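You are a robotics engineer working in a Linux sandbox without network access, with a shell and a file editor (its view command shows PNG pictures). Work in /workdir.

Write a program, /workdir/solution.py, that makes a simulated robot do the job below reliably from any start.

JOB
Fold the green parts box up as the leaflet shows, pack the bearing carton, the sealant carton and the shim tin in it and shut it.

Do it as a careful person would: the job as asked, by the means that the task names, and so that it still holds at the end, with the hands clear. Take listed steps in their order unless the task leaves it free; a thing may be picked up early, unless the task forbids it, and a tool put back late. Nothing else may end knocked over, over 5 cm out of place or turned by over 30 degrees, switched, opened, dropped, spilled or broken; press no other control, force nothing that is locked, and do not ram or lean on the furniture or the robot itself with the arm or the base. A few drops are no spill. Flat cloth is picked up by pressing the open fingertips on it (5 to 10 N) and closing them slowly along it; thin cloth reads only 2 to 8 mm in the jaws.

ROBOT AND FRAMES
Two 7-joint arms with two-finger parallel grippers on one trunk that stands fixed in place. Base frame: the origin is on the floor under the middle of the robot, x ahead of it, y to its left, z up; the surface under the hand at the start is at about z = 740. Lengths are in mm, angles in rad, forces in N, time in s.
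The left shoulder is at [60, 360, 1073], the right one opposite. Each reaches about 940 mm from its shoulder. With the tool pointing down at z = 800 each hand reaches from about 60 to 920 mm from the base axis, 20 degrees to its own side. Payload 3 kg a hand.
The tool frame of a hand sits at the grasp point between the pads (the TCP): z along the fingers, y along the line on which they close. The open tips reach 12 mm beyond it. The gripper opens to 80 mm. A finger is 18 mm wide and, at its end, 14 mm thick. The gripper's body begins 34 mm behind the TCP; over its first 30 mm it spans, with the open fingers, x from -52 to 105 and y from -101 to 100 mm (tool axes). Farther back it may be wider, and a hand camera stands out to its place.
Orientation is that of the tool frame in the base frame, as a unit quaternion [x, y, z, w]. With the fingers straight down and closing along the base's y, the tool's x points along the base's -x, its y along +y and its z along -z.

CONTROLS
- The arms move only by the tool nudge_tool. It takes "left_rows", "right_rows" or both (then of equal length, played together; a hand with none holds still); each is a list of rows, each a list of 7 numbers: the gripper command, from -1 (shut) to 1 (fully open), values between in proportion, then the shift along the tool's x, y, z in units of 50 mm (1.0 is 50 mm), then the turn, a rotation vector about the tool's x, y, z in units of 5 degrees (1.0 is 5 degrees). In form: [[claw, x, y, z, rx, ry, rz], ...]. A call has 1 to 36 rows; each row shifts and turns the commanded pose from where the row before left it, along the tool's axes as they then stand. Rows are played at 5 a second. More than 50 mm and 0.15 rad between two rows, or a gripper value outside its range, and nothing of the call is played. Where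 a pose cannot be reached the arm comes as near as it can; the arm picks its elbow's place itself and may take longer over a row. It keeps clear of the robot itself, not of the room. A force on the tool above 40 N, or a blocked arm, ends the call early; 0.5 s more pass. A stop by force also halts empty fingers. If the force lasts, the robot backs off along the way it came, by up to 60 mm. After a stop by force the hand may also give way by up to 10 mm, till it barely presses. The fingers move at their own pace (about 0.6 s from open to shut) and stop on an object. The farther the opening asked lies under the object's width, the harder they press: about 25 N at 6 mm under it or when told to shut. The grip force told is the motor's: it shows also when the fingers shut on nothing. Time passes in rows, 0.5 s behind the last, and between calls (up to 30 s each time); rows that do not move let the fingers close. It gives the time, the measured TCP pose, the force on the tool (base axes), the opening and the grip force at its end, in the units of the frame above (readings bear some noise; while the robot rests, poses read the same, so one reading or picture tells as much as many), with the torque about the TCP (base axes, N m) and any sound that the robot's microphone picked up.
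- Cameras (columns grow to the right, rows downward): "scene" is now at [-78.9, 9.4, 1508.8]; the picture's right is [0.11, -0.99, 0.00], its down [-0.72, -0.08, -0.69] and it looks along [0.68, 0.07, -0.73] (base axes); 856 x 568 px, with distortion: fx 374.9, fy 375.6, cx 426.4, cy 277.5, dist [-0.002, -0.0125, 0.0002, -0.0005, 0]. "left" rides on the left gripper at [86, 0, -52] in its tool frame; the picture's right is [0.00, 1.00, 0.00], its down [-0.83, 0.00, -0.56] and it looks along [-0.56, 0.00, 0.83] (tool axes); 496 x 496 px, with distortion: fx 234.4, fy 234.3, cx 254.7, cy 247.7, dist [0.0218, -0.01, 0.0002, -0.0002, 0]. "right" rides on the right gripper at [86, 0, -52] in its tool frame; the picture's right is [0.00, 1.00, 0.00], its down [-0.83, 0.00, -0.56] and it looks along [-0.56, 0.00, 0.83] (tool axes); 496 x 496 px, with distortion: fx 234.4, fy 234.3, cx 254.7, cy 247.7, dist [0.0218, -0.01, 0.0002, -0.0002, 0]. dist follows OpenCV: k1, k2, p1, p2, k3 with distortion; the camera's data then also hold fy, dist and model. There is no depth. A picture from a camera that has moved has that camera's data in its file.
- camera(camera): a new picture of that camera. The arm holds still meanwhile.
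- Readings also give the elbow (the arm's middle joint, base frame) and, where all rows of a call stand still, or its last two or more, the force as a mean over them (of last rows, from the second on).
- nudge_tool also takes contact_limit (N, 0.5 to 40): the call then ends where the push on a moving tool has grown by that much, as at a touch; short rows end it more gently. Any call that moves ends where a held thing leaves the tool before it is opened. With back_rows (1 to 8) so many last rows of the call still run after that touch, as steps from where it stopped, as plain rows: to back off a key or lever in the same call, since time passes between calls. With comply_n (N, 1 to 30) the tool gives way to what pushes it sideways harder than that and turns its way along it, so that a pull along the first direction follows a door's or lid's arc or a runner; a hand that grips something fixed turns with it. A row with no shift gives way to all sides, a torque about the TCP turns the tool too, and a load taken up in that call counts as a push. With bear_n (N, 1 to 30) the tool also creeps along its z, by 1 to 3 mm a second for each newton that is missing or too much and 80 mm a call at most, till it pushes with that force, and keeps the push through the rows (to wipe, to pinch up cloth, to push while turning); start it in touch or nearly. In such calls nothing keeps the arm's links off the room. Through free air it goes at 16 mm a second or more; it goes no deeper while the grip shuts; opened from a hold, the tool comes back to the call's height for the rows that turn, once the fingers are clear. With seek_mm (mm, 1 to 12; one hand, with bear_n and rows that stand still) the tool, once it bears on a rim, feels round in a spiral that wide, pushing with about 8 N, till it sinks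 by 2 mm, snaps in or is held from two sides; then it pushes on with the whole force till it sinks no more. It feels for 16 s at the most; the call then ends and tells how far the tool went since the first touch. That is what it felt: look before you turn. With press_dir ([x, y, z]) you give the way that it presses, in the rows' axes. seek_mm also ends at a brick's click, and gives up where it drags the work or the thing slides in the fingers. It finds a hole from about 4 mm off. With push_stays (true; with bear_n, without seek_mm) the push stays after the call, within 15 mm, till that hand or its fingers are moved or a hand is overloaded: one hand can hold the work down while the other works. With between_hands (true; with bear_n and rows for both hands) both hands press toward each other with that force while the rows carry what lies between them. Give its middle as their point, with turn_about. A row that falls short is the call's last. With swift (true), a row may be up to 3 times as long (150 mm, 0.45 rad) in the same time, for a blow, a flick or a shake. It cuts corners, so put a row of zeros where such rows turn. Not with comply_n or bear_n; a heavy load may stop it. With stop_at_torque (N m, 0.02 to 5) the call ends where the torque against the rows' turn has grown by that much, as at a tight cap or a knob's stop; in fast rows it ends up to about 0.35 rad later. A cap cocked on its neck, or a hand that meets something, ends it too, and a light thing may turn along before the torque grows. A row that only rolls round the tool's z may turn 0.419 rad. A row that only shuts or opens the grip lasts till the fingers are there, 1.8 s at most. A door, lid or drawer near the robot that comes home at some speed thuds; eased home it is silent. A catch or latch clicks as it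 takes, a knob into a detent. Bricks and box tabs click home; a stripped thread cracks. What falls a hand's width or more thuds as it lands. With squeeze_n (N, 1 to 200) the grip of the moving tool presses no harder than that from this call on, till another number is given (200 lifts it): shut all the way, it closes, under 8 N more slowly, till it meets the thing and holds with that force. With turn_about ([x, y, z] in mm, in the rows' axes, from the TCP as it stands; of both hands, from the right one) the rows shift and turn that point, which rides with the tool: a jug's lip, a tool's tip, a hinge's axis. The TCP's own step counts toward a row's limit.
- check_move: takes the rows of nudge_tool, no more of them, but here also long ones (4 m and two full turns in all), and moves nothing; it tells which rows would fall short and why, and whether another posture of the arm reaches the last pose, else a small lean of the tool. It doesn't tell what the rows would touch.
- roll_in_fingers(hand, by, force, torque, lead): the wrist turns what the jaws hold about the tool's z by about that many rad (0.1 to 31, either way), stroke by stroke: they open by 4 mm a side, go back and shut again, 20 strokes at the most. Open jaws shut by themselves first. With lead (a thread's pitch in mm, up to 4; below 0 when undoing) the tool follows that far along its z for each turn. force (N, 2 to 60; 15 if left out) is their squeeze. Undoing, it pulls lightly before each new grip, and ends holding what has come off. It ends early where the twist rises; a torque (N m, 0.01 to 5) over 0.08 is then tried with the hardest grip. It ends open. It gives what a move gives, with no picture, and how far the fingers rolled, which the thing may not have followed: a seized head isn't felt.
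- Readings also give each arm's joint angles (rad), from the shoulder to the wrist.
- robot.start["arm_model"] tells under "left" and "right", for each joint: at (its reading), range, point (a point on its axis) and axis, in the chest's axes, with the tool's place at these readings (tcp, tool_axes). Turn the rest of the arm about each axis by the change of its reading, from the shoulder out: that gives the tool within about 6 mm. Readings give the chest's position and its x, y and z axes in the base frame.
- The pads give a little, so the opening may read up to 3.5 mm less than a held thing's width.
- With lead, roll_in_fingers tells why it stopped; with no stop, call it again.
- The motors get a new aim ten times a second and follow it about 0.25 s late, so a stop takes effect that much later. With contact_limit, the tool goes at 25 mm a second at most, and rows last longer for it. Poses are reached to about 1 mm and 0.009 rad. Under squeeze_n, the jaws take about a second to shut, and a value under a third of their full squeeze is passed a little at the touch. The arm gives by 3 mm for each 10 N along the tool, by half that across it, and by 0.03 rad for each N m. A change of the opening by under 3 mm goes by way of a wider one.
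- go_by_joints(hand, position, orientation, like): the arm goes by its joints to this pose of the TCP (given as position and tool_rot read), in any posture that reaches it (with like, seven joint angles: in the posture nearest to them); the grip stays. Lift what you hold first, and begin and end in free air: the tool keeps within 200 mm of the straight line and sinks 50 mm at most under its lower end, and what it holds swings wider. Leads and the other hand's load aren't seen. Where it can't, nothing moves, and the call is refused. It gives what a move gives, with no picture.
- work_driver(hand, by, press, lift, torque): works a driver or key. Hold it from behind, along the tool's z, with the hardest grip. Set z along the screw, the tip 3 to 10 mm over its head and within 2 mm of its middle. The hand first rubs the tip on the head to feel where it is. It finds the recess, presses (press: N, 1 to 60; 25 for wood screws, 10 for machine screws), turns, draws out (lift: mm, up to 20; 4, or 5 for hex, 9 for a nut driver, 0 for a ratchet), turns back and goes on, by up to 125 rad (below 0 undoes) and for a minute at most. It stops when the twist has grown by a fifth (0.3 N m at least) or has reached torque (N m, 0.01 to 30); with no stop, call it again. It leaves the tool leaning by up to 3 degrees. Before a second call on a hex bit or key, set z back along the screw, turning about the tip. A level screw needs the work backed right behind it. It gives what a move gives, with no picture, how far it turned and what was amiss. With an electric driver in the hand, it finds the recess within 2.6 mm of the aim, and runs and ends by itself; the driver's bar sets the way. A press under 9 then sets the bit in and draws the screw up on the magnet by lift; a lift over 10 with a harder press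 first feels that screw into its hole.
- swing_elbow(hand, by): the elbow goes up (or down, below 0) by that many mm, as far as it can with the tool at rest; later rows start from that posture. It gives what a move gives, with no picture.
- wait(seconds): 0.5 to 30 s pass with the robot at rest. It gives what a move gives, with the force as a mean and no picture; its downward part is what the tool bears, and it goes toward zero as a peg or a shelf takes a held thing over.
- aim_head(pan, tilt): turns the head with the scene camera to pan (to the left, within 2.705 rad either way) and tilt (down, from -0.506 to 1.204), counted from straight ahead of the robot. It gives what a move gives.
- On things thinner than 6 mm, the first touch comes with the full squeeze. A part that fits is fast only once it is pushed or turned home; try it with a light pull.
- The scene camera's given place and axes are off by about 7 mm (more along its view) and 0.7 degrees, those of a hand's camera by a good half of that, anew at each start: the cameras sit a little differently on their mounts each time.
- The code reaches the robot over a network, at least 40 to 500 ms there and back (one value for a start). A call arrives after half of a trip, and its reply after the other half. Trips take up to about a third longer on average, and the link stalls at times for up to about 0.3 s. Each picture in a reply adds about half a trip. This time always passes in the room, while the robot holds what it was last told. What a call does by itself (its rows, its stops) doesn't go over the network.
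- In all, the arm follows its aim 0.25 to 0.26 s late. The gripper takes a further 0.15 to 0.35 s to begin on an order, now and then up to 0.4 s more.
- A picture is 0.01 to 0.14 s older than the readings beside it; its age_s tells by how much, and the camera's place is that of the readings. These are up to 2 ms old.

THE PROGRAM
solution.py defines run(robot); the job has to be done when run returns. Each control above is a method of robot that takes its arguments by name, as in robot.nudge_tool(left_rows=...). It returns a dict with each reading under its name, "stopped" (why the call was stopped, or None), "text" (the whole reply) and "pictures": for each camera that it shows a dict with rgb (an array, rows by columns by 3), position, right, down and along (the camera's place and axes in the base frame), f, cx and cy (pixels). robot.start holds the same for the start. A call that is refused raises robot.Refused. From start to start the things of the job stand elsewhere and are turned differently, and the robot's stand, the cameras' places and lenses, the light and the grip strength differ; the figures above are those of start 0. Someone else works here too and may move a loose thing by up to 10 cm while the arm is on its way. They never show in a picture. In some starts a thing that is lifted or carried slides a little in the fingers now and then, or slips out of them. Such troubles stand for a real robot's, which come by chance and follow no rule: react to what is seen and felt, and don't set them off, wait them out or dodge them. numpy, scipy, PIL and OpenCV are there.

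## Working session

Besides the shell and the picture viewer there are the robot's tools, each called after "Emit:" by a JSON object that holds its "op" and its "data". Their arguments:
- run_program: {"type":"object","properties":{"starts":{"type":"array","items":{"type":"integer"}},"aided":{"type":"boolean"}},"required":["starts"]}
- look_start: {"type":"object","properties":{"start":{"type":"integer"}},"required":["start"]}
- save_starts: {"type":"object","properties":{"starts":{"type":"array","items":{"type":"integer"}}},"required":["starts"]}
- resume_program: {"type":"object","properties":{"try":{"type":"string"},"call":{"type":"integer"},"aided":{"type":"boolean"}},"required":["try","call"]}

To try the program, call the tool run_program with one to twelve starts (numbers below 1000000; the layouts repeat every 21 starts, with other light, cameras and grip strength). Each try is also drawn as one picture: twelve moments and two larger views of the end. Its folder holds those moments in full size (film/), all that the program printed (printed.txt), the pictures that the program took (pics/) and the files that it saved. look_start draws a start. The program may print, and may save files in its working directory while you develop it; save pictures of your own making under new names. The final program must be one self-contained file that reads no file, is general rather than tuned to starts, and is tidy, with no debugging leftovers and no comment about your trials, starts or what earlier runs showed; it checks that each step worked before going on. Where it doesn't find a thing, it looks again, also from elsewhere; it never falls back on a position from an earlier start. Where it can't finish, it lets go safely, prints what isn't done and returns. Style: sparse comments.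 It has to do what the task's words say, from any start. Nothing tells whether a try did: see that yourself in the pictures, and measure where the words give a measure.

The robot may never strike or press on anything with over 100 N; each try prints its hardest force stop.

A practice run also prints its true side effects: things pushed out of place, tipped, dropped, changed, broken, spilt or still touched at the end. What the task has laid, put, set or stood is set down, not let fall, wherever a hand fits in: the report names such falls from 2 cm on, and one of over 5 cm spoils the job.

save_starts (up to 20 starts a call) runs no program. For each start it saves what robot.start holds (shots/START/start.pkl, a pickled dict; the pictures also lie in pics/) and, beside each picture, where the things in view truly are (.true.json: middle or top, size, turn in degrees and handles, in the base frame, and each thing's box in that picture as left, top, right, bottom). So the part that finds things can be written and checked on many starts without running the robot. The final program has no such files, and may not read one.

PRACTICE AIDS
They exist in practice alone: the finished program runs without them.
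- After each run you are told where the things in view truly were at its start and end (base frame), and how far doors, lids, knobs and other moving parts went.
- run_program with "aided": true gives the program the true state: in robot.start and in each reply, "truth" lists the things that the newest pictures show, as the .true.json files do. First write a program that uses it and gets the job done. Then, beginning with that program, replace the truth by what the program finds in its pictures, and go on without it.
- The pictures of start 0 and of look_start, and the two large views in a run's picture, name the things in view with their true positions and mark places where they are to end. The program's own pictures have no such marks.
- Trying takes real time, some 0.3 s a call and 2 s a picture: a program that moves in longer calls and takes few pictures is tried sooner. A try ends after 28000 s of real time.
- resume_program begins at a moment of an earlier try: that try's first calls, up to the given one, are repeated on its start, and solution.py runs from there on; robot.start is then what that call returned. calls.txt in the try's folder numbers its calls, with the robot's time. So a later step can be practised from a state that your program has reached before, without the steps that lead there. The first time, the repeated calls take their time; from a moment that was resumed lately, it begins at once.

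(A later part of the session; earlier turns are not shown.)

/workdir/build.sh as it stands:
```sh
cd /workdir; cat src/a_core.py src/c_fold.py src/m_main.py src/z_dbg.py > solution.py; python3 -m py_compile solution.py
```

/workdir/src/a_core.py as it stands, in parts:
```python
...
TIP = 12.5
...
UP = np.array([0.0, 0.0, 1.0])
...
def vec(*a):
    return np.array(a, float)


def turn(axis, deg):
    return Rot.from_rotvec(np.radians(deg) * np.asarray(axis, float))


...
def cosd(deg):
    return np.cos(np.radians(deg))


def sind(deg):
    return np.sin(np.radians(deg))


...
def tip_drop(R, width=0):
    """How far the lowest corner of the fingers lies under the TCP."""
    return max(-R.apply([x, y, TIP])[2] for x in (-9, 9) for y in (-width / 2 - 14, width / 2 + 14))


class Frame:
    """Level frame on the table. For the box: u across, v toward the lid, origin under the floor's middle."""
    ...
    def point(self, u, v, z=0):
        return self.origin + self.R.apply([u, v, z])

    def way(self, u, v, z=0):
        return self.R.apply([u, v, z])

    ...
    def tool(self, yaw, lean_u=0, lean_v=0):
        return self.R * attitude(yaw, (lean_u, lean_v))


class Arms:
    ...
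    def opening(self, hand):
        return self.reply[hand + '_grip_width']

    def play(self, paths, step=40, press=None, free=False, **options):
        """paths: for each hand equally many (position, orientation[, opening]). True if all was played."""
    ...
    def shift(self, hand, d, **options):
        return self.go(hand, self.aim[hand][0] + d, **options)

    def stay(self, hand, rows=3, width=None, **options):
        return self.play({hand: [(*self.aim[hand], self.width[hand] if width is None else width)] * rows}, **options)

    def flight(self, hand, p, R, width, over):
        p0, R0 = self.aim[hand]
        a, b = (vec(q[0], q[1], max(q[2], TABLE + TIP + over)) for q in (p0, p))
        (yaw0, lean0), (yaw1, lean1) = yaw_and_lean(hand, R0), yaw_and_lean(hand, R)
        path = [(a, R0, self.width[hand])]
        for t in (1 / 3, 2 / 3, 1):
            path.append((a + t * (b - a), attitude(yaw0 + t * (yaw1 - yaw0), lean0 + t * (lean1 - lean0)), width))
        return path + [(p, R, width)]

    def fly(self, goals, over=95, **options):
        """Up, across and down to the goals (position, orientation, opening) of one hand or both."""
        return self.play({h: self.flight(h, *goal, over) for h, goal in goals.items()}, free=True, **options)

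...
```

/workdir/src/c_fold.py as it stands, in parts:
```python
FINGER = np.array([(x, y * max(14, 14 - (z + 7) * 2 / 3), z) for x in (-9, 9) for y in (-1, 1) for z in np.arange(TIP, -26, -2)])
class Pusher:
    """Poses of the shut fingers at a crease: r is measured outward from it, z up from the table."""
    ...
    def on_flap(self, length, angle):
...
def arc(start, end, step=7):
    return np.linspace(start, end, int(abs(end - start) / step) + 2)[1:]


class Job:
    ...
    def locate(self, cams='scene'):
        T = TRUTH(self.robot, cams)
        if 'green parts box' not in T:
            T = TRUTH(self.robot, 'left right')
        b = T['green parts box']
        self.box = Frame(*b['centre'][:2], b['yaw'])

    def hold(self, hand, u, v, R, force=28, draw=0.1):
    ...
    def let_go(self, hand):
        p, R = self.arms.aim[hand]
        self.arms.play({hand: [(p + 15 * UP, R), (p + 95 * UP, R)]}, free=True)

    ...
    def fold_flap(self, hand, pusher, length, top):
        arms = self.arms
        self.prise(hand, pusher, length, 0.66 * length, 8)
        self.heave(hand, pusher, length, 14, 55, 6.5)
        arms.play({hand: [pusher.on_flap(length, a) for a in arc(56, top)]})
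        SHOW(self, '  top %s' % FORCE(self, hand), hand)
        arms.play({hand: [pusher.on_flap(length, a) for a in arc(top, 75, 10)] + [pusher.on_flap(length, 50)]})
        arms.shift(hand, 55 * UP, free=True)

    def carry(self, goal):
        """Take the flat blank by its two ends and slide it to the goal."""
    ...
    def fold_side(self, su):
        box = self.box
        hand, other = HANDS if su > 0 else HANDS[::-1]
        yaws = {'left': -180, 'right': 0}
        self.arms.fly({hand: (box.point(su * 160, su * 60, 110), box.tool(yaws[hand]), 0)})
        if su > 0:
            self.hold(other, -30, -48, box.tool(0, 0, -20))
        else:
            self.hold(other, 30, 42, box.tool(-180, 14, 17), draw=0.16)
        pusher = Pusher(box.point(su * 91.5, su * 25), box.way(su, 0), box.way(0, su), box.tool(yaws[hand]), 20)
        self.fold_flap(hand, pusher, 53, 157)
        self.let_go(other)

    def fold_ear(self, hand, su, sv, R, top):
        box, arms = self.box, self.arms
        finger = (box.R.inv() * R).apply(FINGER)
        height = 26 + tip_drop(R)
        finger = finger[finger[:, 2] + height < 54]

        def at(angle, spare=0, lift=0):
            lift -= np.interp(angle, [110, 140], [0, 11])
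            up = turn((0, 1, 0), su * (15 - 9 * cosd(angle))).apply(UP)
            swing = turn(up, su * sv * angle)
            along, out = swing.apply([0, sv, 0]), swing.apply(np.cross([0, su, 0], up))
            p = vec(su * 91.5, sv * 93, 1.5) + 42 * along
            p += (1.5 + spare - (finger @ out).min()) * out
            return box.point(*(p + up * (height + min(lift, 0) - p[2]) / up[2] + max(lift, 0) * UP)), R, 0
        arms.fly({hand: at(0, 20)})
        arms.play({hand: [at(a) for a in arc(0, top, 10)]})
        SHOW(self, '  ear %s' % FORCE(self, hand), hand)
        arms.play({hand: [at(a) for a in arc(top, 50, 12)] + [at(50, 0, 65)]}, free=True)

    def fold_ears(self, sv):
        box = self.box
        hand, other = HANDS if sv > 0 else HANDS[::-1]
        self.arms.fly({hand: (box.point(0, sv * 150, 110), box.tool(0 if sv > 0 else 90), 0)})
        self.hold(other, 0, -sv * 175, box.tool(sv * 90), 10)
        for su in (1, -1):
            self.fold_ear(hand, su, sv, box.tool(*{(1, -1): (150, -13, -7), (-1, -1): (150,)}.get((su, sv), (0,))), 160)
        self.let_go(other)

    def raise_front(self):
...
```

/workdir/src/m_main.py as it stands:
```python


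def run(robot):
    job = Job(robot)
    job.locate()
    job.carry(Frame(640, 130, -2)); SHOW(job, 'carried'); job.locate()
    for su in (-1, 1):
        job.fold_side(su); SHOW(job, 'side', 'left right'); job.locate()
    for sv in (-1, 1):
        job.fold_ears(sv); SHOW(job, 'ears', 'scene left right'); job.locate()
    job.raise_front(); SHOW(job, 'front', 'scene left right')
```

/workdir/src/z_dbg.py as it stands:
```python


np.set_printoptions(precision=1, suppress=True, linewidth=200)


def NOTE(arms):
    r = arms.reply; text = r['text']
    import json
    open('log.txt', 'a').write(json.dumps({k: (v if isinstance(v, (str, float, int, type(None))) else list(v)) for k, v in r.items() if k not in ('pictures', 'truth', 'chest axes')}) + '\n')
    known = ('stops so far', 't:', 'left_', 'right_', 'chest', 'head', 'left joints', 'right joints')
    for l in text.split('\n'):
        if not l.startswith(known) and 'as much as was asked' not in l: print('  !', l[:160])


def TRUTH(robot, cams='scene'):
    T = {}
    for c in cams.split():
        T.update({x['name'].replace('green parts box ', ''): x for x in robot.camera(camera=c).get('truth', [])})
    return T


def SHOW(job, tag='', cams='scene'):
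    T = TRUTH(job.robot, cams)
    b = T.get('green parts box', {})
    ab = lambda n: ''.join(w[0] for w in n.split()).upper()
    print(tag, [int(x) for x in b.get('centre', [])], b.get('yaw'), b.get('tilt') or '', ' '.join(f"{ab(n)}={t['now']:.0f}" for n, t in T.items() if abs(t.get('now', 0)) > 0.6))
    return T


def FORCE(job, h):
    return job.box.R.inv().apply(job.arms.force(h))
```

View /workdir/tmp/m.png

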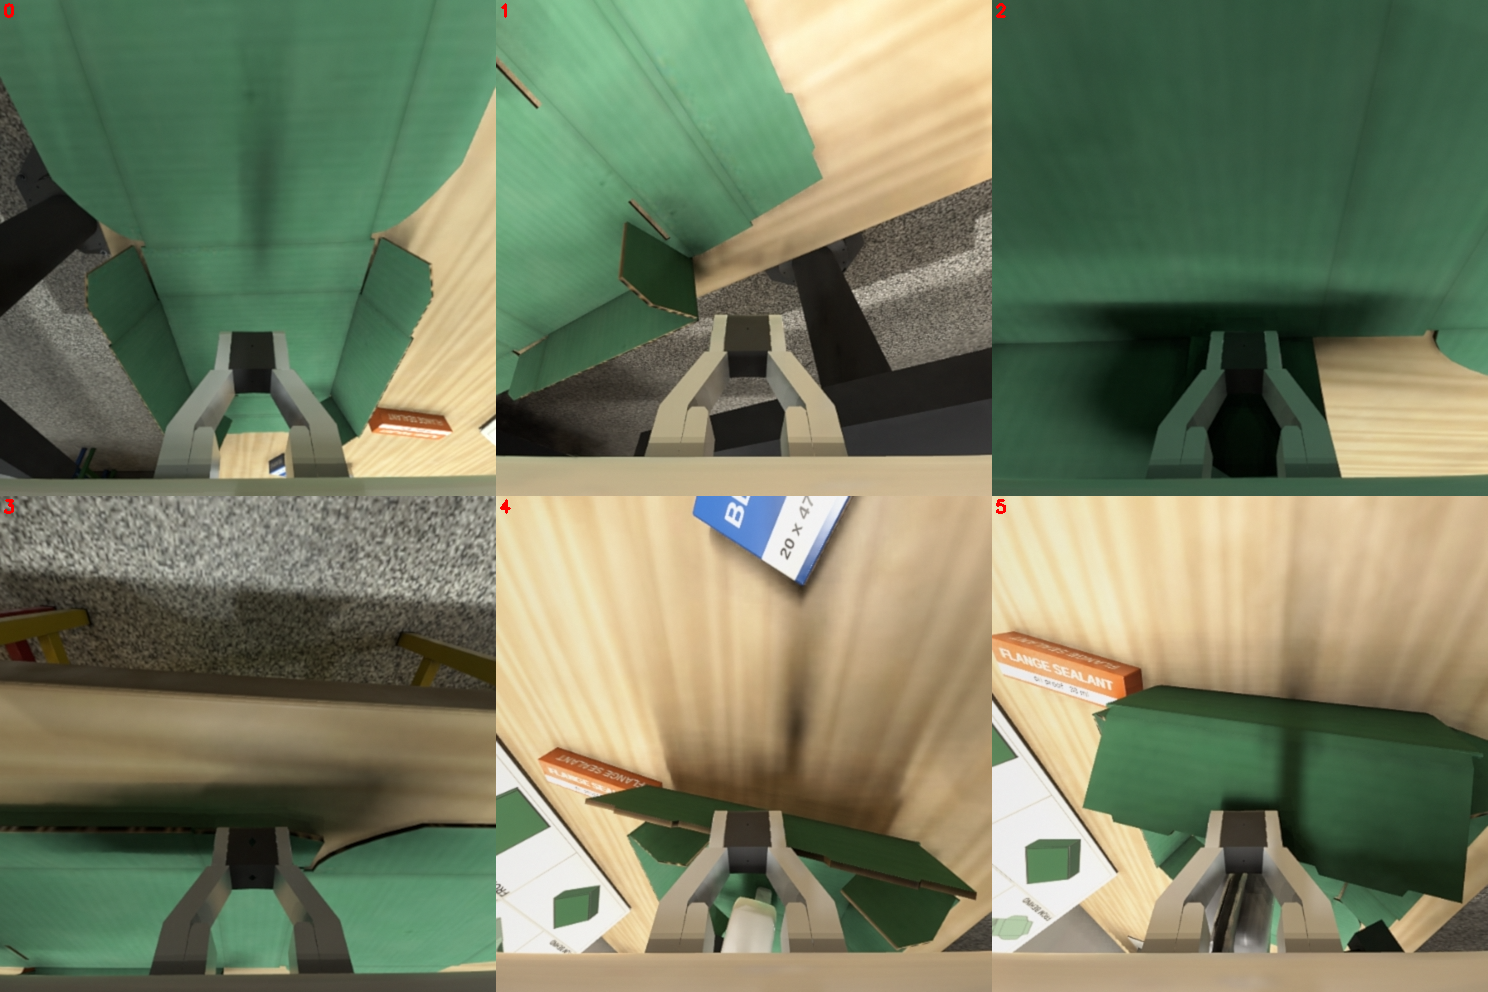

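```bash
cd /workdir; python3 - <<'E'
s=open('src/c_fold.py').read()
s=s.replace("arms.fly({hand: at(0, 20)})","arms.fly({hand: at(0, 34)})")
s=s.replace("""        self.hold(other, 0, -sv * 175, box.tool(sv * 90), 10)
        for su in (1, -1):
""","""        self.hold(other, 0, -sv * 120, box.tool(sv * 90, 0, -sv * 12), 24)
        for su in (1, -1):
""")
s+='''
    def roll_front(self):
        box, arms = self.box, self.arms
        R, wide = box.tool(0), 64

        def at(s, z, w=wide):
            """The inner finger's pad stands s inside the front crease, its tip z over the table."""
            return box.point(0, -96.5 + s - w / 2, z + TIP), R, w
        arms.fly({'right': at(-110, 100)})
        self.hold('left', 0, 125, box.tool(-90, 0, 12), 24)
        path = [at(-105, 60)] + [at(108 * cosd(180 - a) - 16, 108 * sind(a) - 14) for a in arc(50, 90, 8)]
        path += [at(4 + 42 * cosd(a) - 14, 57 + 42 * sind(a)) for a in arc(80, 35, 10)]
        arms.play({'right': path}, step=12)
        SHOW(self, '  over %s' % FORCE(self, 'right'), 'right')
        arms.play({'right': [at(33, 72), at(39, 64), at(42, 56)]}, step=8)
        SHOW(self, '  level %s' % FORCE(self, 'right'), 'right')
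        arms.play({'right': [at(43, 48), at(42, 40), at(38, 31), at(35, 27)]}, step=8)
        SHOW(self, '  down %s' % FORCE(self, 'right'), 'right')
        self.let_go('left')
        SHOW(self, '  alone %s' % FORCE(self, 'right'), 'left right')
        for w in (44, 28, 16, 0):
            arms.play({'right': [at(3.5 + w / 2, 24, w)] * 4})
            SHOW(self, '  shut %s %s' % (FORCE(self, 'right'), arms.opening('right')), 'right')
        arms.stay('right', 4, 30)
        arms.shift('right', 100 * UP, free=True)
'''
open('src/c_fold.py','w').write(s)
s=open('src/m_main.py').read()
s+="    job.locate(); job.roll_front(); SHOW(job, 'rolled', 'scene left right')\n"
open('src/m_main.py','w').write(s)
E
sh build.sh
```

```text
(no output)
```

Emit:
{"op": "run_program", "data": {"starts": [10], "aided": true}}

```text
start 10: the program ran to its end; ended at 266 s after 133 calls; force stops 0; side effects: none; picture: runs/021_start10/film.png
truly, at the start (base frame, mm): green parts box middle [645.0, 199.0, 741.0], turned -2.0 degrees; bearing carton middle [709.0, -209.0, 749.0], turned -118.0 degrees; green parts box inside top [645.0, 200.0, 743.0], turned -2.0 degrees; sealant carton middle [870.0, -15.0, 750.0], turned 166.0 degrees; shim tin middle [820.0, -253.0, 749.0], turned -165.0 degrees; green parts box left side middle [527.0, 203.0, 741.0], turned to -0.0 degrees (shut 90.0, open 0.0); green parts box left back ear middle [532.0, 325.0, 741.0], turned to 0.0 degrees (shut 90.0, open 0.0); green parts box left front ear middle [523.0, 81.0, 741.0], turned to -0.0 degrees (shut 90.0, open 0.0); green parts box back wall middle [650.0, 322.0, 741.0], turned to -0.0 degrees (shut 90.0, open 0.0); green parts box front wall middle [641.0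, 76.0, 741.0], turned to -0.0 degrees (shut 90.0, open 0.0); green parts box left lid wing middle [546.0, 447.0, 741.0], turned to 0.0 degrees (shut 90.0, open 0.0); green parts box wall top middle [640.0, 46.0, 741.0], turned to -0.0 degrees (shut 90.0, open 0.0); green parts box inner wall middle [639.0, 16.0, 741.0], turned to -0.0 degrees (shut 90.0, open 0.0); green parts box lid middle [654.0, 440.0, 741.0], turned to 0.0 degrees (shut 90.0, open 0.0); green parts box right side middle [763.0, 195.0, 741.0], turned to 0.0 degrees (shut 90.0, open 0.0); green parts box right back ear middle [768.0, 317.0, 741.0], turned to 0.0 degrees (shut 90.0, open 0.0)
truly, at the end (base frame, mm): green parts box middle [642.0, 134.0, 742.0], turned 3.0 degrees; bearing carton middle [709.0, -209.0, 749.0], turned -118.0 degrees; green parts box inside top [642.0, 136.0, 743.0], turned 3.0 degrees; sealant carton middle [870.0, -15.0, 750.0], turned 166.0 degrees; shim tin middle [820.0, -253.0, 749.0], turned -165.0 degrees; green parts box inner wall middle [648.0, 40.0, 804.0], turned to 5.6 degrees (shut 90.0, open 0.0); green parts box wall top middle [649.0, 14.0, 789.0], turned to 85.5 degrees (shut 90.0, open 0.0); green parts box back wall middle [635.0, 257.0, 741.0], turned to -0.0 degrees (shut 90.0, open 0.0); green parts box left back ear middle [560.0, 226.0, 778.0], turned to 83.9 degrees (shut 90.0, open 0.0); green parts box right back ear middle [714.0, 234.0, 778.0], turned to 85.4 degrees (shut 90.0, open 0.0); green parts box front wall middle [648.0, 25.0, 765.0], turned to 60.1 degrees (shut 90.0, open 0.0); green parts box left front ear middle [569.0, 43.0, 778.0], turned to 101.7 degrees (shut 90.0, open 0.0); green parts box right front ear middle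 [725.0, 52.0, 778.0], turned to 101.7 degrees (shut 90.0, open 0.0); green parts box lid middle [629.0, 375.0, 741.0], turned to 0.0 degrees (shut 90.0, open 0.0); green parts box left side middle [539.0, 128.0, 765.0], turned to 63.0 degrees (shut 90.0, open 0.0); green parts box right side middle [746.0, 140.0, 765.0], turned to 63.0 degrees (shut 90.0, open 0.0)
truly, parts that move: green parts box left side turns from 90 (shut) to 0 (open) degrees: -0 at the start, -0 to 142.2 on the way, 63 at the end; green parts box left back ear turns from 90 (shut) to 0 (open) degrees: 0 at the start, -15.1 to 160.1 on the way, 83.9 at the end; green parts box left front ear turns from 90 (shut) to 0 (open) degrees: -0 at the start, -15.1 to 170.9 on the way, 101.7 at the end; green parts box back wall turns from 90 (shut) to 0 (open) degrees: -0 at the start, -0 to 0.1 on the way, -0 at the end; green parts box front wall turns from 90 (shut) to 0 (open) degrees: -0 at the start, -0.1 to 106.9 on the way, 60.1 at the end; green parts box left lid wing turns from 90 (shut) to 0 (open) degrees: 0 at the start, 0 to 0 on the way, 0 at the end; green parts box wall top turns from 90 (shut) to 0 (open) degrees: -0 at the start, -0 to 144.8 on the way, 85.5 at the end; green parts box inner wall turns from 90 (shut) to 0 (open) degrees: -0 at the start, -0 to 16.1 on the way, 5.6 at the end
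129, 741] -1.0  LS=15
  heave [-4.1 -2.  -1.3] [-1.6  0.4 -1.6] [642, 129, 741] -1.0  LS=52
  top [-4.  -0.1 11.4] [645, 127, 741] 2.0  LS=142 LFE=-15 LBE=-15
side [642, 128, 741] 2.0  LS=74 LFE=-3 LBE=-3
  hold [-4.5 -1.9 28.7]
  prise [ 5.  -0.9 -2.4] [-0.8  0.4 -0.5]
  rest [641, 129, 741] 2.0  RS=17 LS=74 LFE=-3 LBE=-3
  heave [ 4.3 -0.7 -1.8] [-0.2 -0.1 -0.5] [640, 129, 741] 2.0  RS=54 LS=74 LFE=-3 LBE=-3
  top [ 1.3 -2.  14.1] [639, 130, 741] 3.0  RS=141 RBE=-12 LS=74 LFE=-3 RFE=-13 LBE=-3
side [638, 129, 741] 3.0  RS=74 LS=74 LFE=-3 RBE=-2 RFE=-2 LBE=-3
  hold [-4.4 -1.2 24.2]
  ear [-0.4 -0.5  0.3] [639, 129, 741] 3.0  RFE=159 RS=70 LBE=-3 RBE=-2 LS=74
  ear [0.  0.  0.2] [639, 129, 741] 3.0  LFE=160 LS=70 LBE=-3 RBE=-2 RFE=84 RS=68
ears [638, 129, 741] 3.0  LFE=84 LBE=-3 RBE=-2 LS=69 RFE=84 RS=68
  hold [-1.9  0.4 24.7]
  ear [-0.4 -0.3 -0.3] [639, 130, 741] 3.0  RBE=159 RS=69 LFE=84 RFE=84 LS=69 LBE=-3
  ear [ 1.3 -0.7  0.8] [640, 130, 741] 3.0  LBE=160 LS=71 LFE=84 RFE=84 RBE=86 RS=68
ears [639, 129, 742] 3.0  LBE=85 LFE=84 RFE=84 LS=68 RS=68 RBE=86
  hold [-4.5  2.6 22.2]
  prise [ 1.1 -1.1 -0.8] [-2.3 -2.9 -0.4]
  rest [640, 129, 741] 3.0  LBE=85 RBE=86 FW=9 LS=68 RS=68 LFE=84 RFE=84
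  heave [-0.2 -2.8  0.7] [  1.  -13.6  -0.6] [640, 129, 741] 3.0  IW=7 WT=8 LBE=85 RBE=86 FW=38 LS=68 RS=68 LFE=84 RFE=84
  top [ 0.9 -0.2  3.2] [640, 130, 741] 3.0  IW=15 WT=28 FW=87 LBE=85 RBE=86 LFE=94 RFE=94 LS=68 RS=68
front [640, 130, 741] 3.0  IW=6 LBE=85 WT=13 RBE=86 LS=68 FW=44 RS=68 LFE=84 RFE=84
  hold [-3.7  1.4 23.7]
  over [ 0.4 -2.5  0.8] [640, 130, 741] 3.0  WT=28 IW=14 FW=98 RBE=86 LBE=85 LFE=114 RFE=114 LS=68
  level [-0.2 -1.7  3.7] [640, 130, 741] 3.0  WT=50 IW=16 FW=107 RBE=86 LBE=85 LFE=148 RFE=148 LS=65 RS=65
  down [-1.3  2.2  4.6] [640, 130, 741] 3.0  WT=105 FW=106 IW=14 RBE=86 LBE=85 LFE=171 RFE=171 LS=63 RS=63
  alone [-0.1  1.5  3.9] [640, 128, 741] 3.0  WT=108 FW=104 IW=12 LFE=170 LBE=85 RFE=170 RBE=86 LS=63 RS=63
  shut [-0.6  0.5  3.1] 44.0 [641, 118, 741] 3.0  WT=113 FW=100 IW=12 LFE=169 RFE=169 LBE=84 RBE=86 LS=63 RS=63
  shut [-0.4 -0.9  2.4] 28.6 [641, 115, 741] 3.0  WT=120 IW=13 FW=101 LFE=171 RFE=171 LBE=84 RBE=86 LS=63 RS=63
  shut [-0.6 -0.6  5.6] 19.4 [641, 126, 741] 3.0  WT=140 FW=90 IW=7 LFE=167 RFE=167 LBE=84 RBE=86 LS=63 RS=63
  shut [ 1.2 -1.2  6.1] 18.7 [641, 126, 741] 3.0  WT=145 FW=90 IW=2 LFE=167 RFE=167 LBE=84 RBE=86 LS=63 RS=63
rolled [642, 134, 742] 3.0  IW=6 WT=86 LBE=84 RBE=85 FW=60 LFE=102 RFE=102 LS=63 RS=63
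```

```bash
cd /workdir
grep -n camera runs/021_start10/calls.txt | head -20
cat > src/m_main.py <<'E'


def run(robot):
    job = Job(robot); arms = job.arms
    job.locate('left right')
    box = job.box; su = -1; hand, other = 'right', 'left'
    arms.fly({hand: (box.point(su * 160, su * 60, 110), box.tool(0), 0)})
    job.hold(other, 30, 42, box.tool(-180, 14, 17), draw=0.16)
    pusher = Pusher(box.point(su * 91.5, su * 25), box.way(su, 0), box.way(0, su), box.tool(0), 20)
    arms.fly({hand: pusher.on_flap(53, 45)})
    for dwell in (0, 0, 3, 10, 25):
        arms.play({hand: [pusher.on_flap(53, a) for a in arc(50, 157)]})
        SHOW(job, '  top %s' % FORCE(job, hand), hand)
        if dwell:
            arms.reply = robot.wait(seconds=dwell)
            SHOW(job, '  waited %s %s' % (dwell, FORCE(job, hand)), hand)
        arms.play({hand: [pusher.on_flap(53, a) for a in arc(157, 75, 10)] + [pusher.on_flap(53, 50)]})
        SHOW(job, '  rest', hand)
    arms.reply = robot.wait(seconds=20)
    SHOW(job, '  later', hand)
E
sh build.sh
```

```text
1:1 0.2 s camera
8:8 13.3 s camera
9:9 13.9 s camera
19:19 40.8 s camera
22:22 48.5 s camera
24:24 52.8 s camera
28:28 59.8 s camera
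29:29 60.3 s camera
30:30 60.8 s camera
40:40 85.1 s camera
43:43 92.8 s camera
45:45 97.1 s camera
49:49 104.1 s camera
50:50 104.6 s camera
51:51 105.1 s camera
58:58 126.7 s camera
62:62 137.3 s camera
65:65 142.6 s camera
66:66 143.1 s camera
67:67 143.7 s camera
```

Emit:
{"op": "resume_program", "data": {"try": "021_start10", "call": 51, "aided": true}}

```text
start 10: the program ran to its end; ended at 218 s after 35 calls; force stops 0; side effects: spares is still touched; picture: runs/022_start10/film.png
truly, at the start (base frame, mm): green parts box middle [645.0, 199.0, 741.0], turned -2.0 degrees; bearing carton middle [709.0, -209.0, 749.0], turned -118.0 degrees; green parts box inside top [645.0, 200.0, 743.0], turned -2.0 degrees; sealant carton middle [870.0, -15.0, 750.0], turned 166.0 degrees; shim tin middle [820.0, -253.0, 749.0], turned -165.0 degrees; green parts box left side middle [527.0, 203.0, 741.0], turned to -0.0 degrees (shut 90.0, open 0.0); green parts box left back ear middle [532.0, 325.0, 741.0], turned to 0.0 degrees (shut 90.0, open 0.0); green parts box left front ear middle [523.0, 81.0, 741.0], turned to -0.0 degrees (shut 90.0, open 0.0); green parts box back wall middle [650.0, 322.0, 741.0], turned to -0.0 degrees (shut 90.0, open 0.0); green parts box front wall middle [641.0, 76.0, 741.0], turned to -0.0 degrees (shut 90.0, open 0.0); green parts box left lid wing middle [546.0, 447.0, 741.0], turned to 0.0 degrees (shut 90.0, open 0.0); green parts box wall top middle [640.0, 46.0, 741.0], turned to -0.0 degrees (shut 90.0, open 0.0); green parts box inner wall middle [639.0, 16.0, 741.0], turned to -0.0 degrees (shut 90.0, open 0.0); green parts box lid middle [654.0, 440.0, 741.0], turned to 0.0 degrees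 (shut 90.0, open 0.0); green parts box right side middle [763.0, 195.0, 741.0], turned to 0.0 degrees (shut 90.0, open 0.0); green parts box right back ear middle [768.0, 317.0, 741.0], turned to 0.0 degrees (shut 90.0, open 0.0)
truly, at the end (base frame, mm): green parts box middle [640.0, 129.0, 741.0], turned 3.0 degrees; bearing carton middle [709.0, -209.0, 749.0], turned -118.0 degrees; sealant carton middle [870.0, -15.0, 750.0], turned 166.0 degrees; green parts box left side middle [548.0, 124.0, 768.0], turned to 88.2 degrees (shut 90.0, open 0.0); green parts box right side middle [738.0, 134.0, 767.0], turned to 74.4 degrees (shut 90.0, open 0.0); green parts box back wall middle [634.0, 252.0, 741.0], turned to 0.1 degrees (shut 90.0, open 0.0); green parts box left front ear middle [546.0, 2.0, 768.0], turned to -15.4 degrees (shut 90.0, open 0.0); green parts box right back ear middle [734.0, 256.0, 767.0], turned to -2.5 degrees (shut 90.0, open 0.0); green parts box left back ear middle [534.0, 245.0, 768.0], turned to -16.0 degrees (shut 90.0, open 0.0); green parts box front wall middle [646.0, 6.0, 742.0], turned to 0.0 degrees (shut 90.0, open 0.0); green parts box right front ear middle [746.0, 11.0, 767.0], turned to -2.6 degrees (shut 90.0, open 0.0); green parts box wall top middle [647.0, -24.0, 742.0], turned to -0.0 degrees (shut 90.0, open 0.0); green parts box lid middle [628.0, 370.0, 742.0], turned to -0.1 degrees (shut 90.0, open 0.0); green parts box inner wall middle [649.0, -54.0, 742.0], turned to 0.0 degrees (shut 90.0, open 0.0); green parts box right lid wing middle [736.0, 379.0, 742.0], turned to 0.0 degrees (shut 90.0, open 0.0); green parts box left lid wing middle [520.0, 368.0, 742.0], turned to 0.0 degrees (shut 90.0,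 open 0.0)
truly, parts that move: green parts box left side turns from 90 (shut) to 0 (open) degrees: -0 at the start, -0 to 147.7 on the way, 88.2 at the end; green parts box left back ear turns from 90 (shut) to 0 (open) degrees: 0 at the start, -32.2 to 0.1 on the way, -16 at the end; green parts box left front ear turns from 90 (shut) to 0 (open) degrees: -0 at the start, -31.2 to -0 on the way, -15.4 at the end; green parts box back wall turns from 90 (shut) to 0 (open) degrees: -0 at the start, -0 to 0.1 on the way, 0.1 at the end; green parts box front wall turns from 90 (shut) to 0 (open) degrees: -0 at the start, -0 to 0.1 on the way, 0 at the end; green parts box left lid wing turns from 90 (shut) to 0 (open) degrees: 0 at the start, 0 to 0 on the way, 0 at the end; green parts box wall top turns from 90 (shut) to 0 (open) degrees: -0 at the start, -0 to -0 on the way, -0 at the end; green parts box inner wall turns from 90 (shut) to 0 (open) degrees: -0 at the start, -0 to 0.1 on the way, 0 at the end
  hold [-2.1 -3.5 29. ]
  top [-8.4 -2.9 12.4] [639, 129, 741] 3.0  LS=146 LFE=-25 RS=74 RBE=-3 LBE=-25 RFE=-3
  rest [639, 129, 741] 3.0  LS=80 RS=74 LFE=-10 RBE=-3 LBE=-10 RFE=-3
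  top [-6.6 -1.5 11.2] [639, 129, 741] 3.0  LS=146 LFE=-27 RS=74 RBE=-3 LBE=-27 RFE=-3
  rest [639, 129, 741] 3.0  LS=83 RS=74 LFE=-11 RBE=-3 LBE=-11 RFE=-3
  top [-6.2 -0.9 10.5] [639, 129, 741] 3.0  LS=146 LFE=-26 RS=74 RBE=-3 LBE=-26 RFE=-3
  waited 3 [-4.8 -1.1  9.4] [639, 129, 741] 3.0  LS=147 LFE=-28 RS=74 RBE=-3 LBE=-28 RFE=-3
  rest [639, 129, 741] 3.0  LS=87 RS=74 LFE=-13 RBE=-3 LBE=-13 RFE=-3
  top [-5.6 -0.1  9.4] [639, 129, 741] 3.0  LS=146 LFE=-27 RS=74 RBE=-3 LBE=-27 RFE=-3
  waited 10 [-3.4 -1.5  9.4] [640, 129, 741] 3.0  LS=147 LFE=-28 RS=74 RBE=-3 LBE=-28 RFE=-3
  rest [640, 129, 741] 3.0  LS=88 RS=74 LFE=-13 RBE=-3 LBE=-13 RFE=-3
  top [-6.5 -2.9 11.8] [640, 129, 741] 3.0  LS=147 LFE=-29 RS=74 RBE=-3 LBE=-29 RFE=-3
  waited 25 [-4.7 -2.7 10.4] [640, 129, 741] 3.0  LS=148 LFE=-31 RS=74 RBE=-3 LBE=-32 RFE=-3
  rest [640, 129, 741] 3.0  LS=88 RS=74 LFE=-15 RBE=-3 LBE=-16 RFE=-3
  later [640, 129, 741] 3.0  LS=88 RS=74 LFE=-15 RBE=-2 LBE=-16 RFE=-3
```

```bash
cd /workdir
python3 - <<'E'
s=open('src/c_fold.py').read()
s=s.replace("""        SHOW(self, '  top %s' % FORCE(self, hand), hand)
        arms.play({hand: [pusher.on_flap(length, a) for a in arc(top, 75, 10)]""","""        arms.wait(8)
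        SHOW(self, '  top %s' % FORCE(self, hand), hand)
        arms.play({hand: [pusher.on_flap(length, a) for a in arc(top, 75, 10)]""")
s=s.replace("self.fold_flap(hand, pusher, 53, 157)","self.fold_flap(hand, pusher, 53, 163)")
a=s.index("    def fold_ear(self"); b=s.index("    def fold_ears(self")
s=s[:a]+'''    def fold_ear(self, hand, su, sv, R, top):
        box, arms = self.box, self.arms
        hull = (box.R.inv() * R).apply(FINGER)

        def at(angle, height=26, spare=0):
            finger = hull[hull[:, 2] + tip_drop(R) + min(height, 26) < 54]
            swing = turn(UP, su * sv * angle)
            out = swing.apply([su, 0, 0])
            p = vec(su * 91.5, sv * 93, height + tip_drop(R)) + 42 * swing.apply([0, sv, 0])
            return box.point(*(p + (1.5 + spare - (finger @ out).min()) * out)), R, 0
        arms.fly({hand: at(-15, spare=22)})
        arms.play({hand: [at(a) for a in arc(-15, top, 10)]})
        arms.wait(4)
        SHOW(self, '  ear %s' % FORCE(self, hand), hand)
        arms.play({hand: [at(a, np.interp(a, [100, top], [15, 26])) for a in arc(top, 60, 10)] + [at(55, 90)]}, free=True)

'''+s[b:]
s=s.replace("(0,))), 160)","(0,))), 148)")
open('src/c_fold.py','w').write(s)
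s=open('src/a_core.py').read()
s=s.replace("    def flight(self","""    def wait(self, seconds):
        self.reply = self.robot.wait(seconds=seconds)

    def flight(self""")
open('src/a_core.py','w').write(s)
E
cat > src/m_main.py <<'E'


def run(robot):
    job = Job(robot)
    job.locate()
    job.carry(Frame(640, 130, -2)); SHOW(job, 'carried'); job.locate()
    for su in (-1, 1):
        job.fold_side(su); SHOW(job, 'side', 'left right'); job.locate()
    for sv in (1, -1):
        job.fold_ears(sv); SHOW(job, 'ears', 'scene left right'); job.locate()
    job.raise_front(); SHOW(job, 'front', 'scene left right')
    job.locate(); job.roll_front(); SHOW(job, 'rolled', 'scene left right')
E
sh build.sh
```

```text
(no output)
```

Emit:
{"op": "run_program", "data": {"starts": [10], "aided": true}}

```text
start 10: the program ran to its end; ended at 302 s after 139 calls; force stops 2, the hardest at 44 N; side effects: none; picture: runs/023_start10/film.png
truly, at the start (base frame, mm): green parts box middle [645.0, 199.0, 741.0], turned -2.0 degrees; bearing carton middle [709.0, -209.0, 749.0], turned -118.0 degrees; green parts box inside top [645.0, 200.0, 743.0], turned -2.0 degrees; sealant carton middle [870.0, -15.0, 750.0], turned 166.0 degrees; shim tin middle [820.0, -253.0, 749.0], turned -165.0 degrees; green parts box left side middle [527.0, 203.0, 741.0], turned to -0.0 degrees (shut 90.0, open 0.0); green parts box left back ear middle [532.0, 325.0, 741.0], turned to 0.0 degrees (shut 90.0, open 0.0); green parts box left front ear middle [523.0, 81.0, 741.0], turned to -0.0 degrees (shut 90.0, open 0.0); green parts box back wall middle [650.0, 322.0, 741.0], turned to -0.0 degrees (shut 90.0, open 0.0); green parts box front wall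 middle [641.0, 76.0, 741.0], turned to -0.0 degrees (shut 90.0, open 0.0); green parts box left lid wing middle [546.0, 447.0, 741.0], turned to 0.0 degrees (shut 90.0, open 0.0); green parts box wall top middle [640.0, 46.0, 741.0], turned to -0.0 degrees (shut 90.0, open 0.0); green parts box inner wall middle [639.0, 16.0, 741.0], turned to -0.0 degrees (shut 90.0, open 0.0); green parts box lid middle [654.0, 440.0, 741.0], turned to 0.0 degrees (shut 90.0, open 0.0); green parts box right side middle [763.0, 195.0, 741.0], turned to 0.0 degrees (shut 90.0, open 0.0); green parts box right back ear middle [768.0, 317.0, 741.0], turned to 0.0 degrees (shut 90.0, open 0.0)
truly, at the end (base frame, mm): green parts box middle [632.0, 120.0, 742.0], turned 13.0 degrees; bearing carton middle [709.0, -209.0, 749.0], turned -118.0 degrees; green parts box inside top [632.0, 122.0, 743.0], turned 13.0 degrees; sealant carton middle [870.0, -15.0, 750.0], turned 166.0 degrees; shim tin middle [820.0, -253.0, 749.0], turned -165.0 degrees; green parts box inner wall middle [656.0, 17.0, 801.0], turned to 59.8 degrees (shut 90.0, open 0.0); green parts box wall top middle [661.0, -6.0, 786.0], turned to 42.6 degrees (shut 90.0, open 0.0); green parts box back wall middle [604.0, 240.0, 742.0], turned to -1.2 degrees (shut 90.0, open 0.0); green parts box right back ear middle [680.0, 252.0, 770.0], turned to 33.5 degrees (shut 90.0, open 0.0); green parts box front wall middle [657.0, 10.0, 762.0], turned to 51.0 degrees (shut 90.0, open 0.0); green parts box left back ear middle [503.0, 213.0, 768.0], turned to -24.1 degrees (shut 90.0, open 0.0); green parts box left front ear middle [591.0, 12.0, 770.0], turned to 84.6 degrees (shut 90.0, open 0.0); green parts box right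 front ear middle [715.0, 43.0, 769.0], turned to 88.2 degrees (shut 90.0, open 0.0); green parts box lid middle [578.0, 355.0, 741.0], turned to 1.0 degrees (shut 90.0, open 0.0); green parts box left side middle [541.0, 99.0, 769.0], turned to 86.6 degrees (shut 90.0, open 0.0); green parts box right side middle [722.0, 141.0, 769.0], turned to 87.4 degrees (shut 90.0, open 0.0)
truly, parts that move: green parts box left side turns from 90 (shut) to 0 (open) degrees: -0 at the start, -0 to 147.5 on the way, 86.6 at the end; green parts box left back ear turns from 90 (shut) to 0 (open) degrees: 0 at the start, -31 to 0.1 on the way, -24.1 at the end; green parts box left front ear turns from 90 (shut) to 0 (open) degrees: -0 at the start, -29.6 to 101.3 on the way, 84.6 at the end; green parts box back wall turns from 90 (shut) to 0 (open) degrees: -0 at the start, -2.4 to 2.3 on the way, -1.2 at the end; green parts box front wall turns from 90 (shut) to 0 (open) degrees: -0 at the start, -0.1 to 91.1 on the way, 51 at the end; green parts box left lid wing turns from 90 (shut) to 0 (open) degrees: 0 at the start, 0 to 0.1 on the way, 0 at the end; green parts box wall top turns from 90 (shut) to 0 (open) degrees: -0 at the start, -0 to 76.5 on the way, 42.6 at the end; green parts box inner wall turns from 90 (shut) to 0 (open) degrees: -0 at the start, -0 to 109.2 on the way, 59.8 at the end
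p [-0.4 -2.5 13.7] [639, 130, 741] 3.0  RS=147 RBE=-28 LS=87 LFE=-14 RFE=-28 LBE=-15
side [638, 129, 742] 3.0  RS=87 LS=87 LFE=-14 RBE=-13 RFE=-13 LBE=-15
  hold [-3.3 -2.3 23.6]
  ! stopped in row 14 (left hand): the force on the tool passed its limit at 44 N (the readings are from after the stop); the commanded pose is now the measured one
  ear [-0.1  0.  -0.4] [619, 107, 742] 11.0 1 RBE=29 RFE=-11 BW=-2 LFE=-14 RS=91 LS=87 L=2
  ear [-0.7 -0.3  0. ] [619, 84, 742] 13.0  BW=-1 RBE=38 LBE=-15 RFE=-12 LFE=-14 RS=84 L=1 LS=86
ears [618, 84, 742] 12.0  L=1 BW=-1 LBE=-15 RFE=-12 RBE=38 LFE=-14 RS=84
  hold [-0.1  1.  22.1]
  ear [ 0.1 -1.3  0. ] [616, 83, 742] 11.0  RFE=156 RS=92 RBE=29 LBE=-15 WT=1 LS=86
  ! stopped in row 15 (left hand): the force on the tool passed its limit at 40 N (the readings are from after the stop); the commanded pose is now the measured one
  ear [-0.4 -0.2  0.4] [634, 110, 742] 14.0  LFE=64 WT=1 RBE=35 IW=1 LBE=-24 LS=85 RFE=91 RS=92
ears [633, 111, 742] 13.0  LFE=65 RBE=36 LBE=-24 WT=1 IW=1 LS=82 RS=88 RFE=91
  hold [-1.8  2.1 20.5]
  prise [-1.1 -1.5 -1.8] [-1.2 -2.2  0.3]
  rest [634, 110, 741] 13.0  FW=8 RBE=36 RS=87 LS=78 LBE=-24 LFE=65 RFE=91
  heave [-0.8 -1.6 -0.7] [  0.4 -13.3  -0.2] [634, 110, 741] 13.0  IW=7 WT=8 FW=39 RBE=36 RS=87 LS=74 LFE=68 RFE=91 LBE=-24
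  top [-0.5 -0.5  3.6] [634, 110, 741] 13.0  IW=13 WT=26 FW=90 LFE=96 RBE=36 RFE=91 RS=87 LS=73 LBE=-24
front [633, 111, 742] 13.0  IW=4 WT=12 RBE=36 RS=87 LS=73 FW=45 LBE=-24 LFE=70 RFE=91
  hold [-2.7  1.2 23.2]
  over [-0.2 -4.4  2.9] [634, 110, 744] 13.0 2 BW=2 WT=42 IW=16 FW=91 RBE=35 LFE=101 RFE=107 LBE=-24 RS=89 LS=77
  level [ 2.4 -2.7  3.9] [634, 110, 741] 13.0  WT=62 IW=26 FW=91 LFE=98 RBE=34 RFE=107 LBE=-24 LS=84 RS=90
  down [-0.1  1.3  3.1] [634, 110, 741] 13.0  WT=64 FW=90 IW=68 LFE=92 RFE=92 RBE=33 LBE=-24 LS=86 RS=90
  alone [0.  1.5 2.5] [634, 109, 742] 13.0  WT=68 FW=87 IW=66 LFE=89 RFE=90 RBE=34 LBE=-24 LS=87 RS=88
  shut [0.4 0.7 3.1] 43.7 [636, 99, 742] 13.0  IW=68 FW=87 WT=69 LFE=89 RFE=90 RBE=34 LS=87 RS=88 LBE=-24
  shut [-0.7 -0.9  2.6] 28.9 [636, 101, 742] 13.0  IW=75 FW=89 WT=72 LFE=91 RFE=91 RBE=34 LS=88 LBE=-24 RS=88
  shut [0.2 1.1 2.3] 16.3 [634, 107, 742] 13.0  IW=91 FW=89 WT=76 LFE=90 RFE=90 RBE=34 LBE=-24 LS=88 RS=88
  shut [-1.6 -1.6  2.1] 9.1 [634, 111, 742] 13.0  IW=109 FW=90 WT=71 LFE=90 RFE=90 BW=-1 RBE=34 LBE=-24 LS=88 RS=88 L=1
rolled [632, 120, 742] 13.0  IW=60 WT=43 BW=-1 RBE=34 FW=51 LBE=-24 LFE=85 RFE=88 L=1 LS=87 RS=87
```

```bash
cd /workdir; cat > tmp/lg.py <<'E'
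import json,sys,numpy as np
np.set_printoptions(precision=1,suppress=True,linewidth=220)
L=[json.loads(l) for l in open(sys.argv[1]+'/log.txt')]
idx=[i for i,r in enumerate(L) if r['stopped'] and 'as much as' not in r['text']]
n=int(sys.argv[2]) if len(sys.argv)>2 else 2
for i in idx:
    for r in L[max(i-n,0):i+2]:
        print('t%.0f'%r['t'],*[' '.join([h[0].upper(),str(np.array(r[h+'_position'])),str(np.array(r[h+'_force'])),str(np.round(r[h+'_joint angles'],2).tolist())]) for h in('left','right')],'STOP' if r['stopped'] else '')
    print(L[i]['text'].split('\n')[0][:300]); print()
E
python3 tmp/lg.py runs/023_start10; head -20 runs/023_start10/printed.txt
```

```text
t137 L [629.9 277.6 850.9] [ 0.3  0.4 -0.3] [0.36, 0.43, -0.22, 2.12, 0.16, 0.6, 0.09] R [645.    9.1 756.5] [-3.2 -2.5 23.6] [0.07, 0.96, 0.51, 1.65, -0.42, 0.56, -0.91] 
t140 L [769.4 261.5 779.6] [-0.8 -0.2  0.3] [0.27, 0.92, -0.16, 1.45, 0.18, 0.78, 0.09] R [645.    9.1 756.5] [-2.3 -0.9 23.1] [0.07, 0.96, 0.51, 1.65, -0.42, 0.56, -0.91] 
t143 L [682.6 252.5 787.2] [0.6 0.4 1.2] [0.32, 0.68, -0.16, 1.88, 0.2, 0.59, 0.11] R [646.7   2.4 756.8] [-0.2 -3.   5.2] [0.08, 0.95, 0.49, 1.66, -0.42, 0.55, -0.89] STOP
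t152 L [699.4 267.8 839.9] [ 0.6  0.  -0.9] [0.31, 0.61, -0.18, 1.84, 0.15, 0.7, 0.11] R [647.6   2.2 757.5] [ 1.1 -0.2  4. ] [0.08, 0.94, 0.49, 1.67, -0.42, 0.54, -0.89] 
t: 143.1

t197 L [593.7 204.2 756.5] [-3.1  5.  22.3] [0.04, 0.61, 0.22, 2.21, 0.24, 0.24, -1.37] R [709.  -29.4 848.7] [0.1 0.9 0. ] [-0.11, 0.88, 0.66, 1.63, -0.72, 0.61, -1.96] 
t200 L [593.7 204.2 756.5] [-3.9  5.3 23.6] [0.04, 0.61, 0.22, 2.21, 0.24, 0.24, -1.37] R [509.6 -67.3 777.5] [ 0.2 -1.   0.5] [-0.13, 0.66, 0.65, 2.18, -0.78, 0.55, -1.71] 
t204 L [597.7 211.8 759.4] [0.  0.  2.4] [0.01, 0.6, 0.24, 2.22, 0.26, 0.22, -1.38] R [597.8 -30.3 782.3] [-1.2  1.5 -0.6] [-0.06, 0.83, 0.63, 1.85, -0.72, 0.7, -1.82] STOP
t213 L [597.5 211.8 759. ] [-1.4  0.5  3.3] [0.01, 0.6, 0.24, 2.22, 0.26, 0.22, -1.38] R [579.2 -62.1 843.7] [ 0.4  0.4 -0.5] [-0.19, 0.64, 0.73, 2.0, -0.63, 0.75, -1.9] 
t: 204.0

  squeeze [0.2 5.4 2. ] [ 0.1 -3.9  0.7]
  carried [0.1 9.1 1.2] [-1.3 -3.3  6.3]
carried [640, 130, 742] -2.0  
  hold [-1.9 -3.  27.4]
  prise [-5.8 -0.7 -1.3] [-0.2 -0.8 -1.7]
  rest [641, 129, 741] -1.0  LS=16
  heave [-4.3  0.  -1.7] [-1.3 -0.5 -1.7] [641, 129, 741] -1.0  LS=52
  top [-3.8  1.7 14. ] [644, 128, 741] 1.0  LS=148 LFE=-30 LBE=-31
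side [641, 128, 741] 1.0  LS=87 LFE=-14 LBE=-15
  hold [-5.1 -0.  28. ]
  prise [ 3.8  0.4 -2.8] [ 0.2  0.3 -1.3]
  rest [640, 129, 741] 2.0  RS=16 LS=87 LFE=-14 LBE=-15
  heave [ 3.4 -0.1 -1.3] [-0.2 -0.2 -1. ] [640, 129, 741] 2.0  RS=55 LS=87 LFE=-14 LBE=-15
  top [-0.4 -2.5 13.7] [639, 130, 741] 3.0  RS=147 RBE=-28 LS=87 LFE=-14 RFE=-28 LBE=-15
side [638, 129, 742] 3.0  RS=87 LS=87 LFE=-14 RBE=-13 RFE=-13 LBE=-15
  hold [-3.3 -2.3 23.6]
  ! stopped in row 14 (left hand): the force on the tool passed its limit at 44 N (the readings are from after the stop); the commanded pose is now the measured one
  ear [-0.1  0.  -0.4] [619, 107, 742] 11.0 1 RBE=29 RFE=-11 BW=-2 LFE=-14 RS=91 LS=87 L=2
  ear [-0.7 -0.3  0. ] [619, 84, 742] 13.0  BW=-1 RBE=38 LBE=-15 RFE=-12 LFE=-14 RS=84 L=1 LS=86
ears [618, 84, 742] 12.0  L=1 BW=-1 LBE=-15 RFE=-12 RBE=38 LFE=-14 RS=84
```

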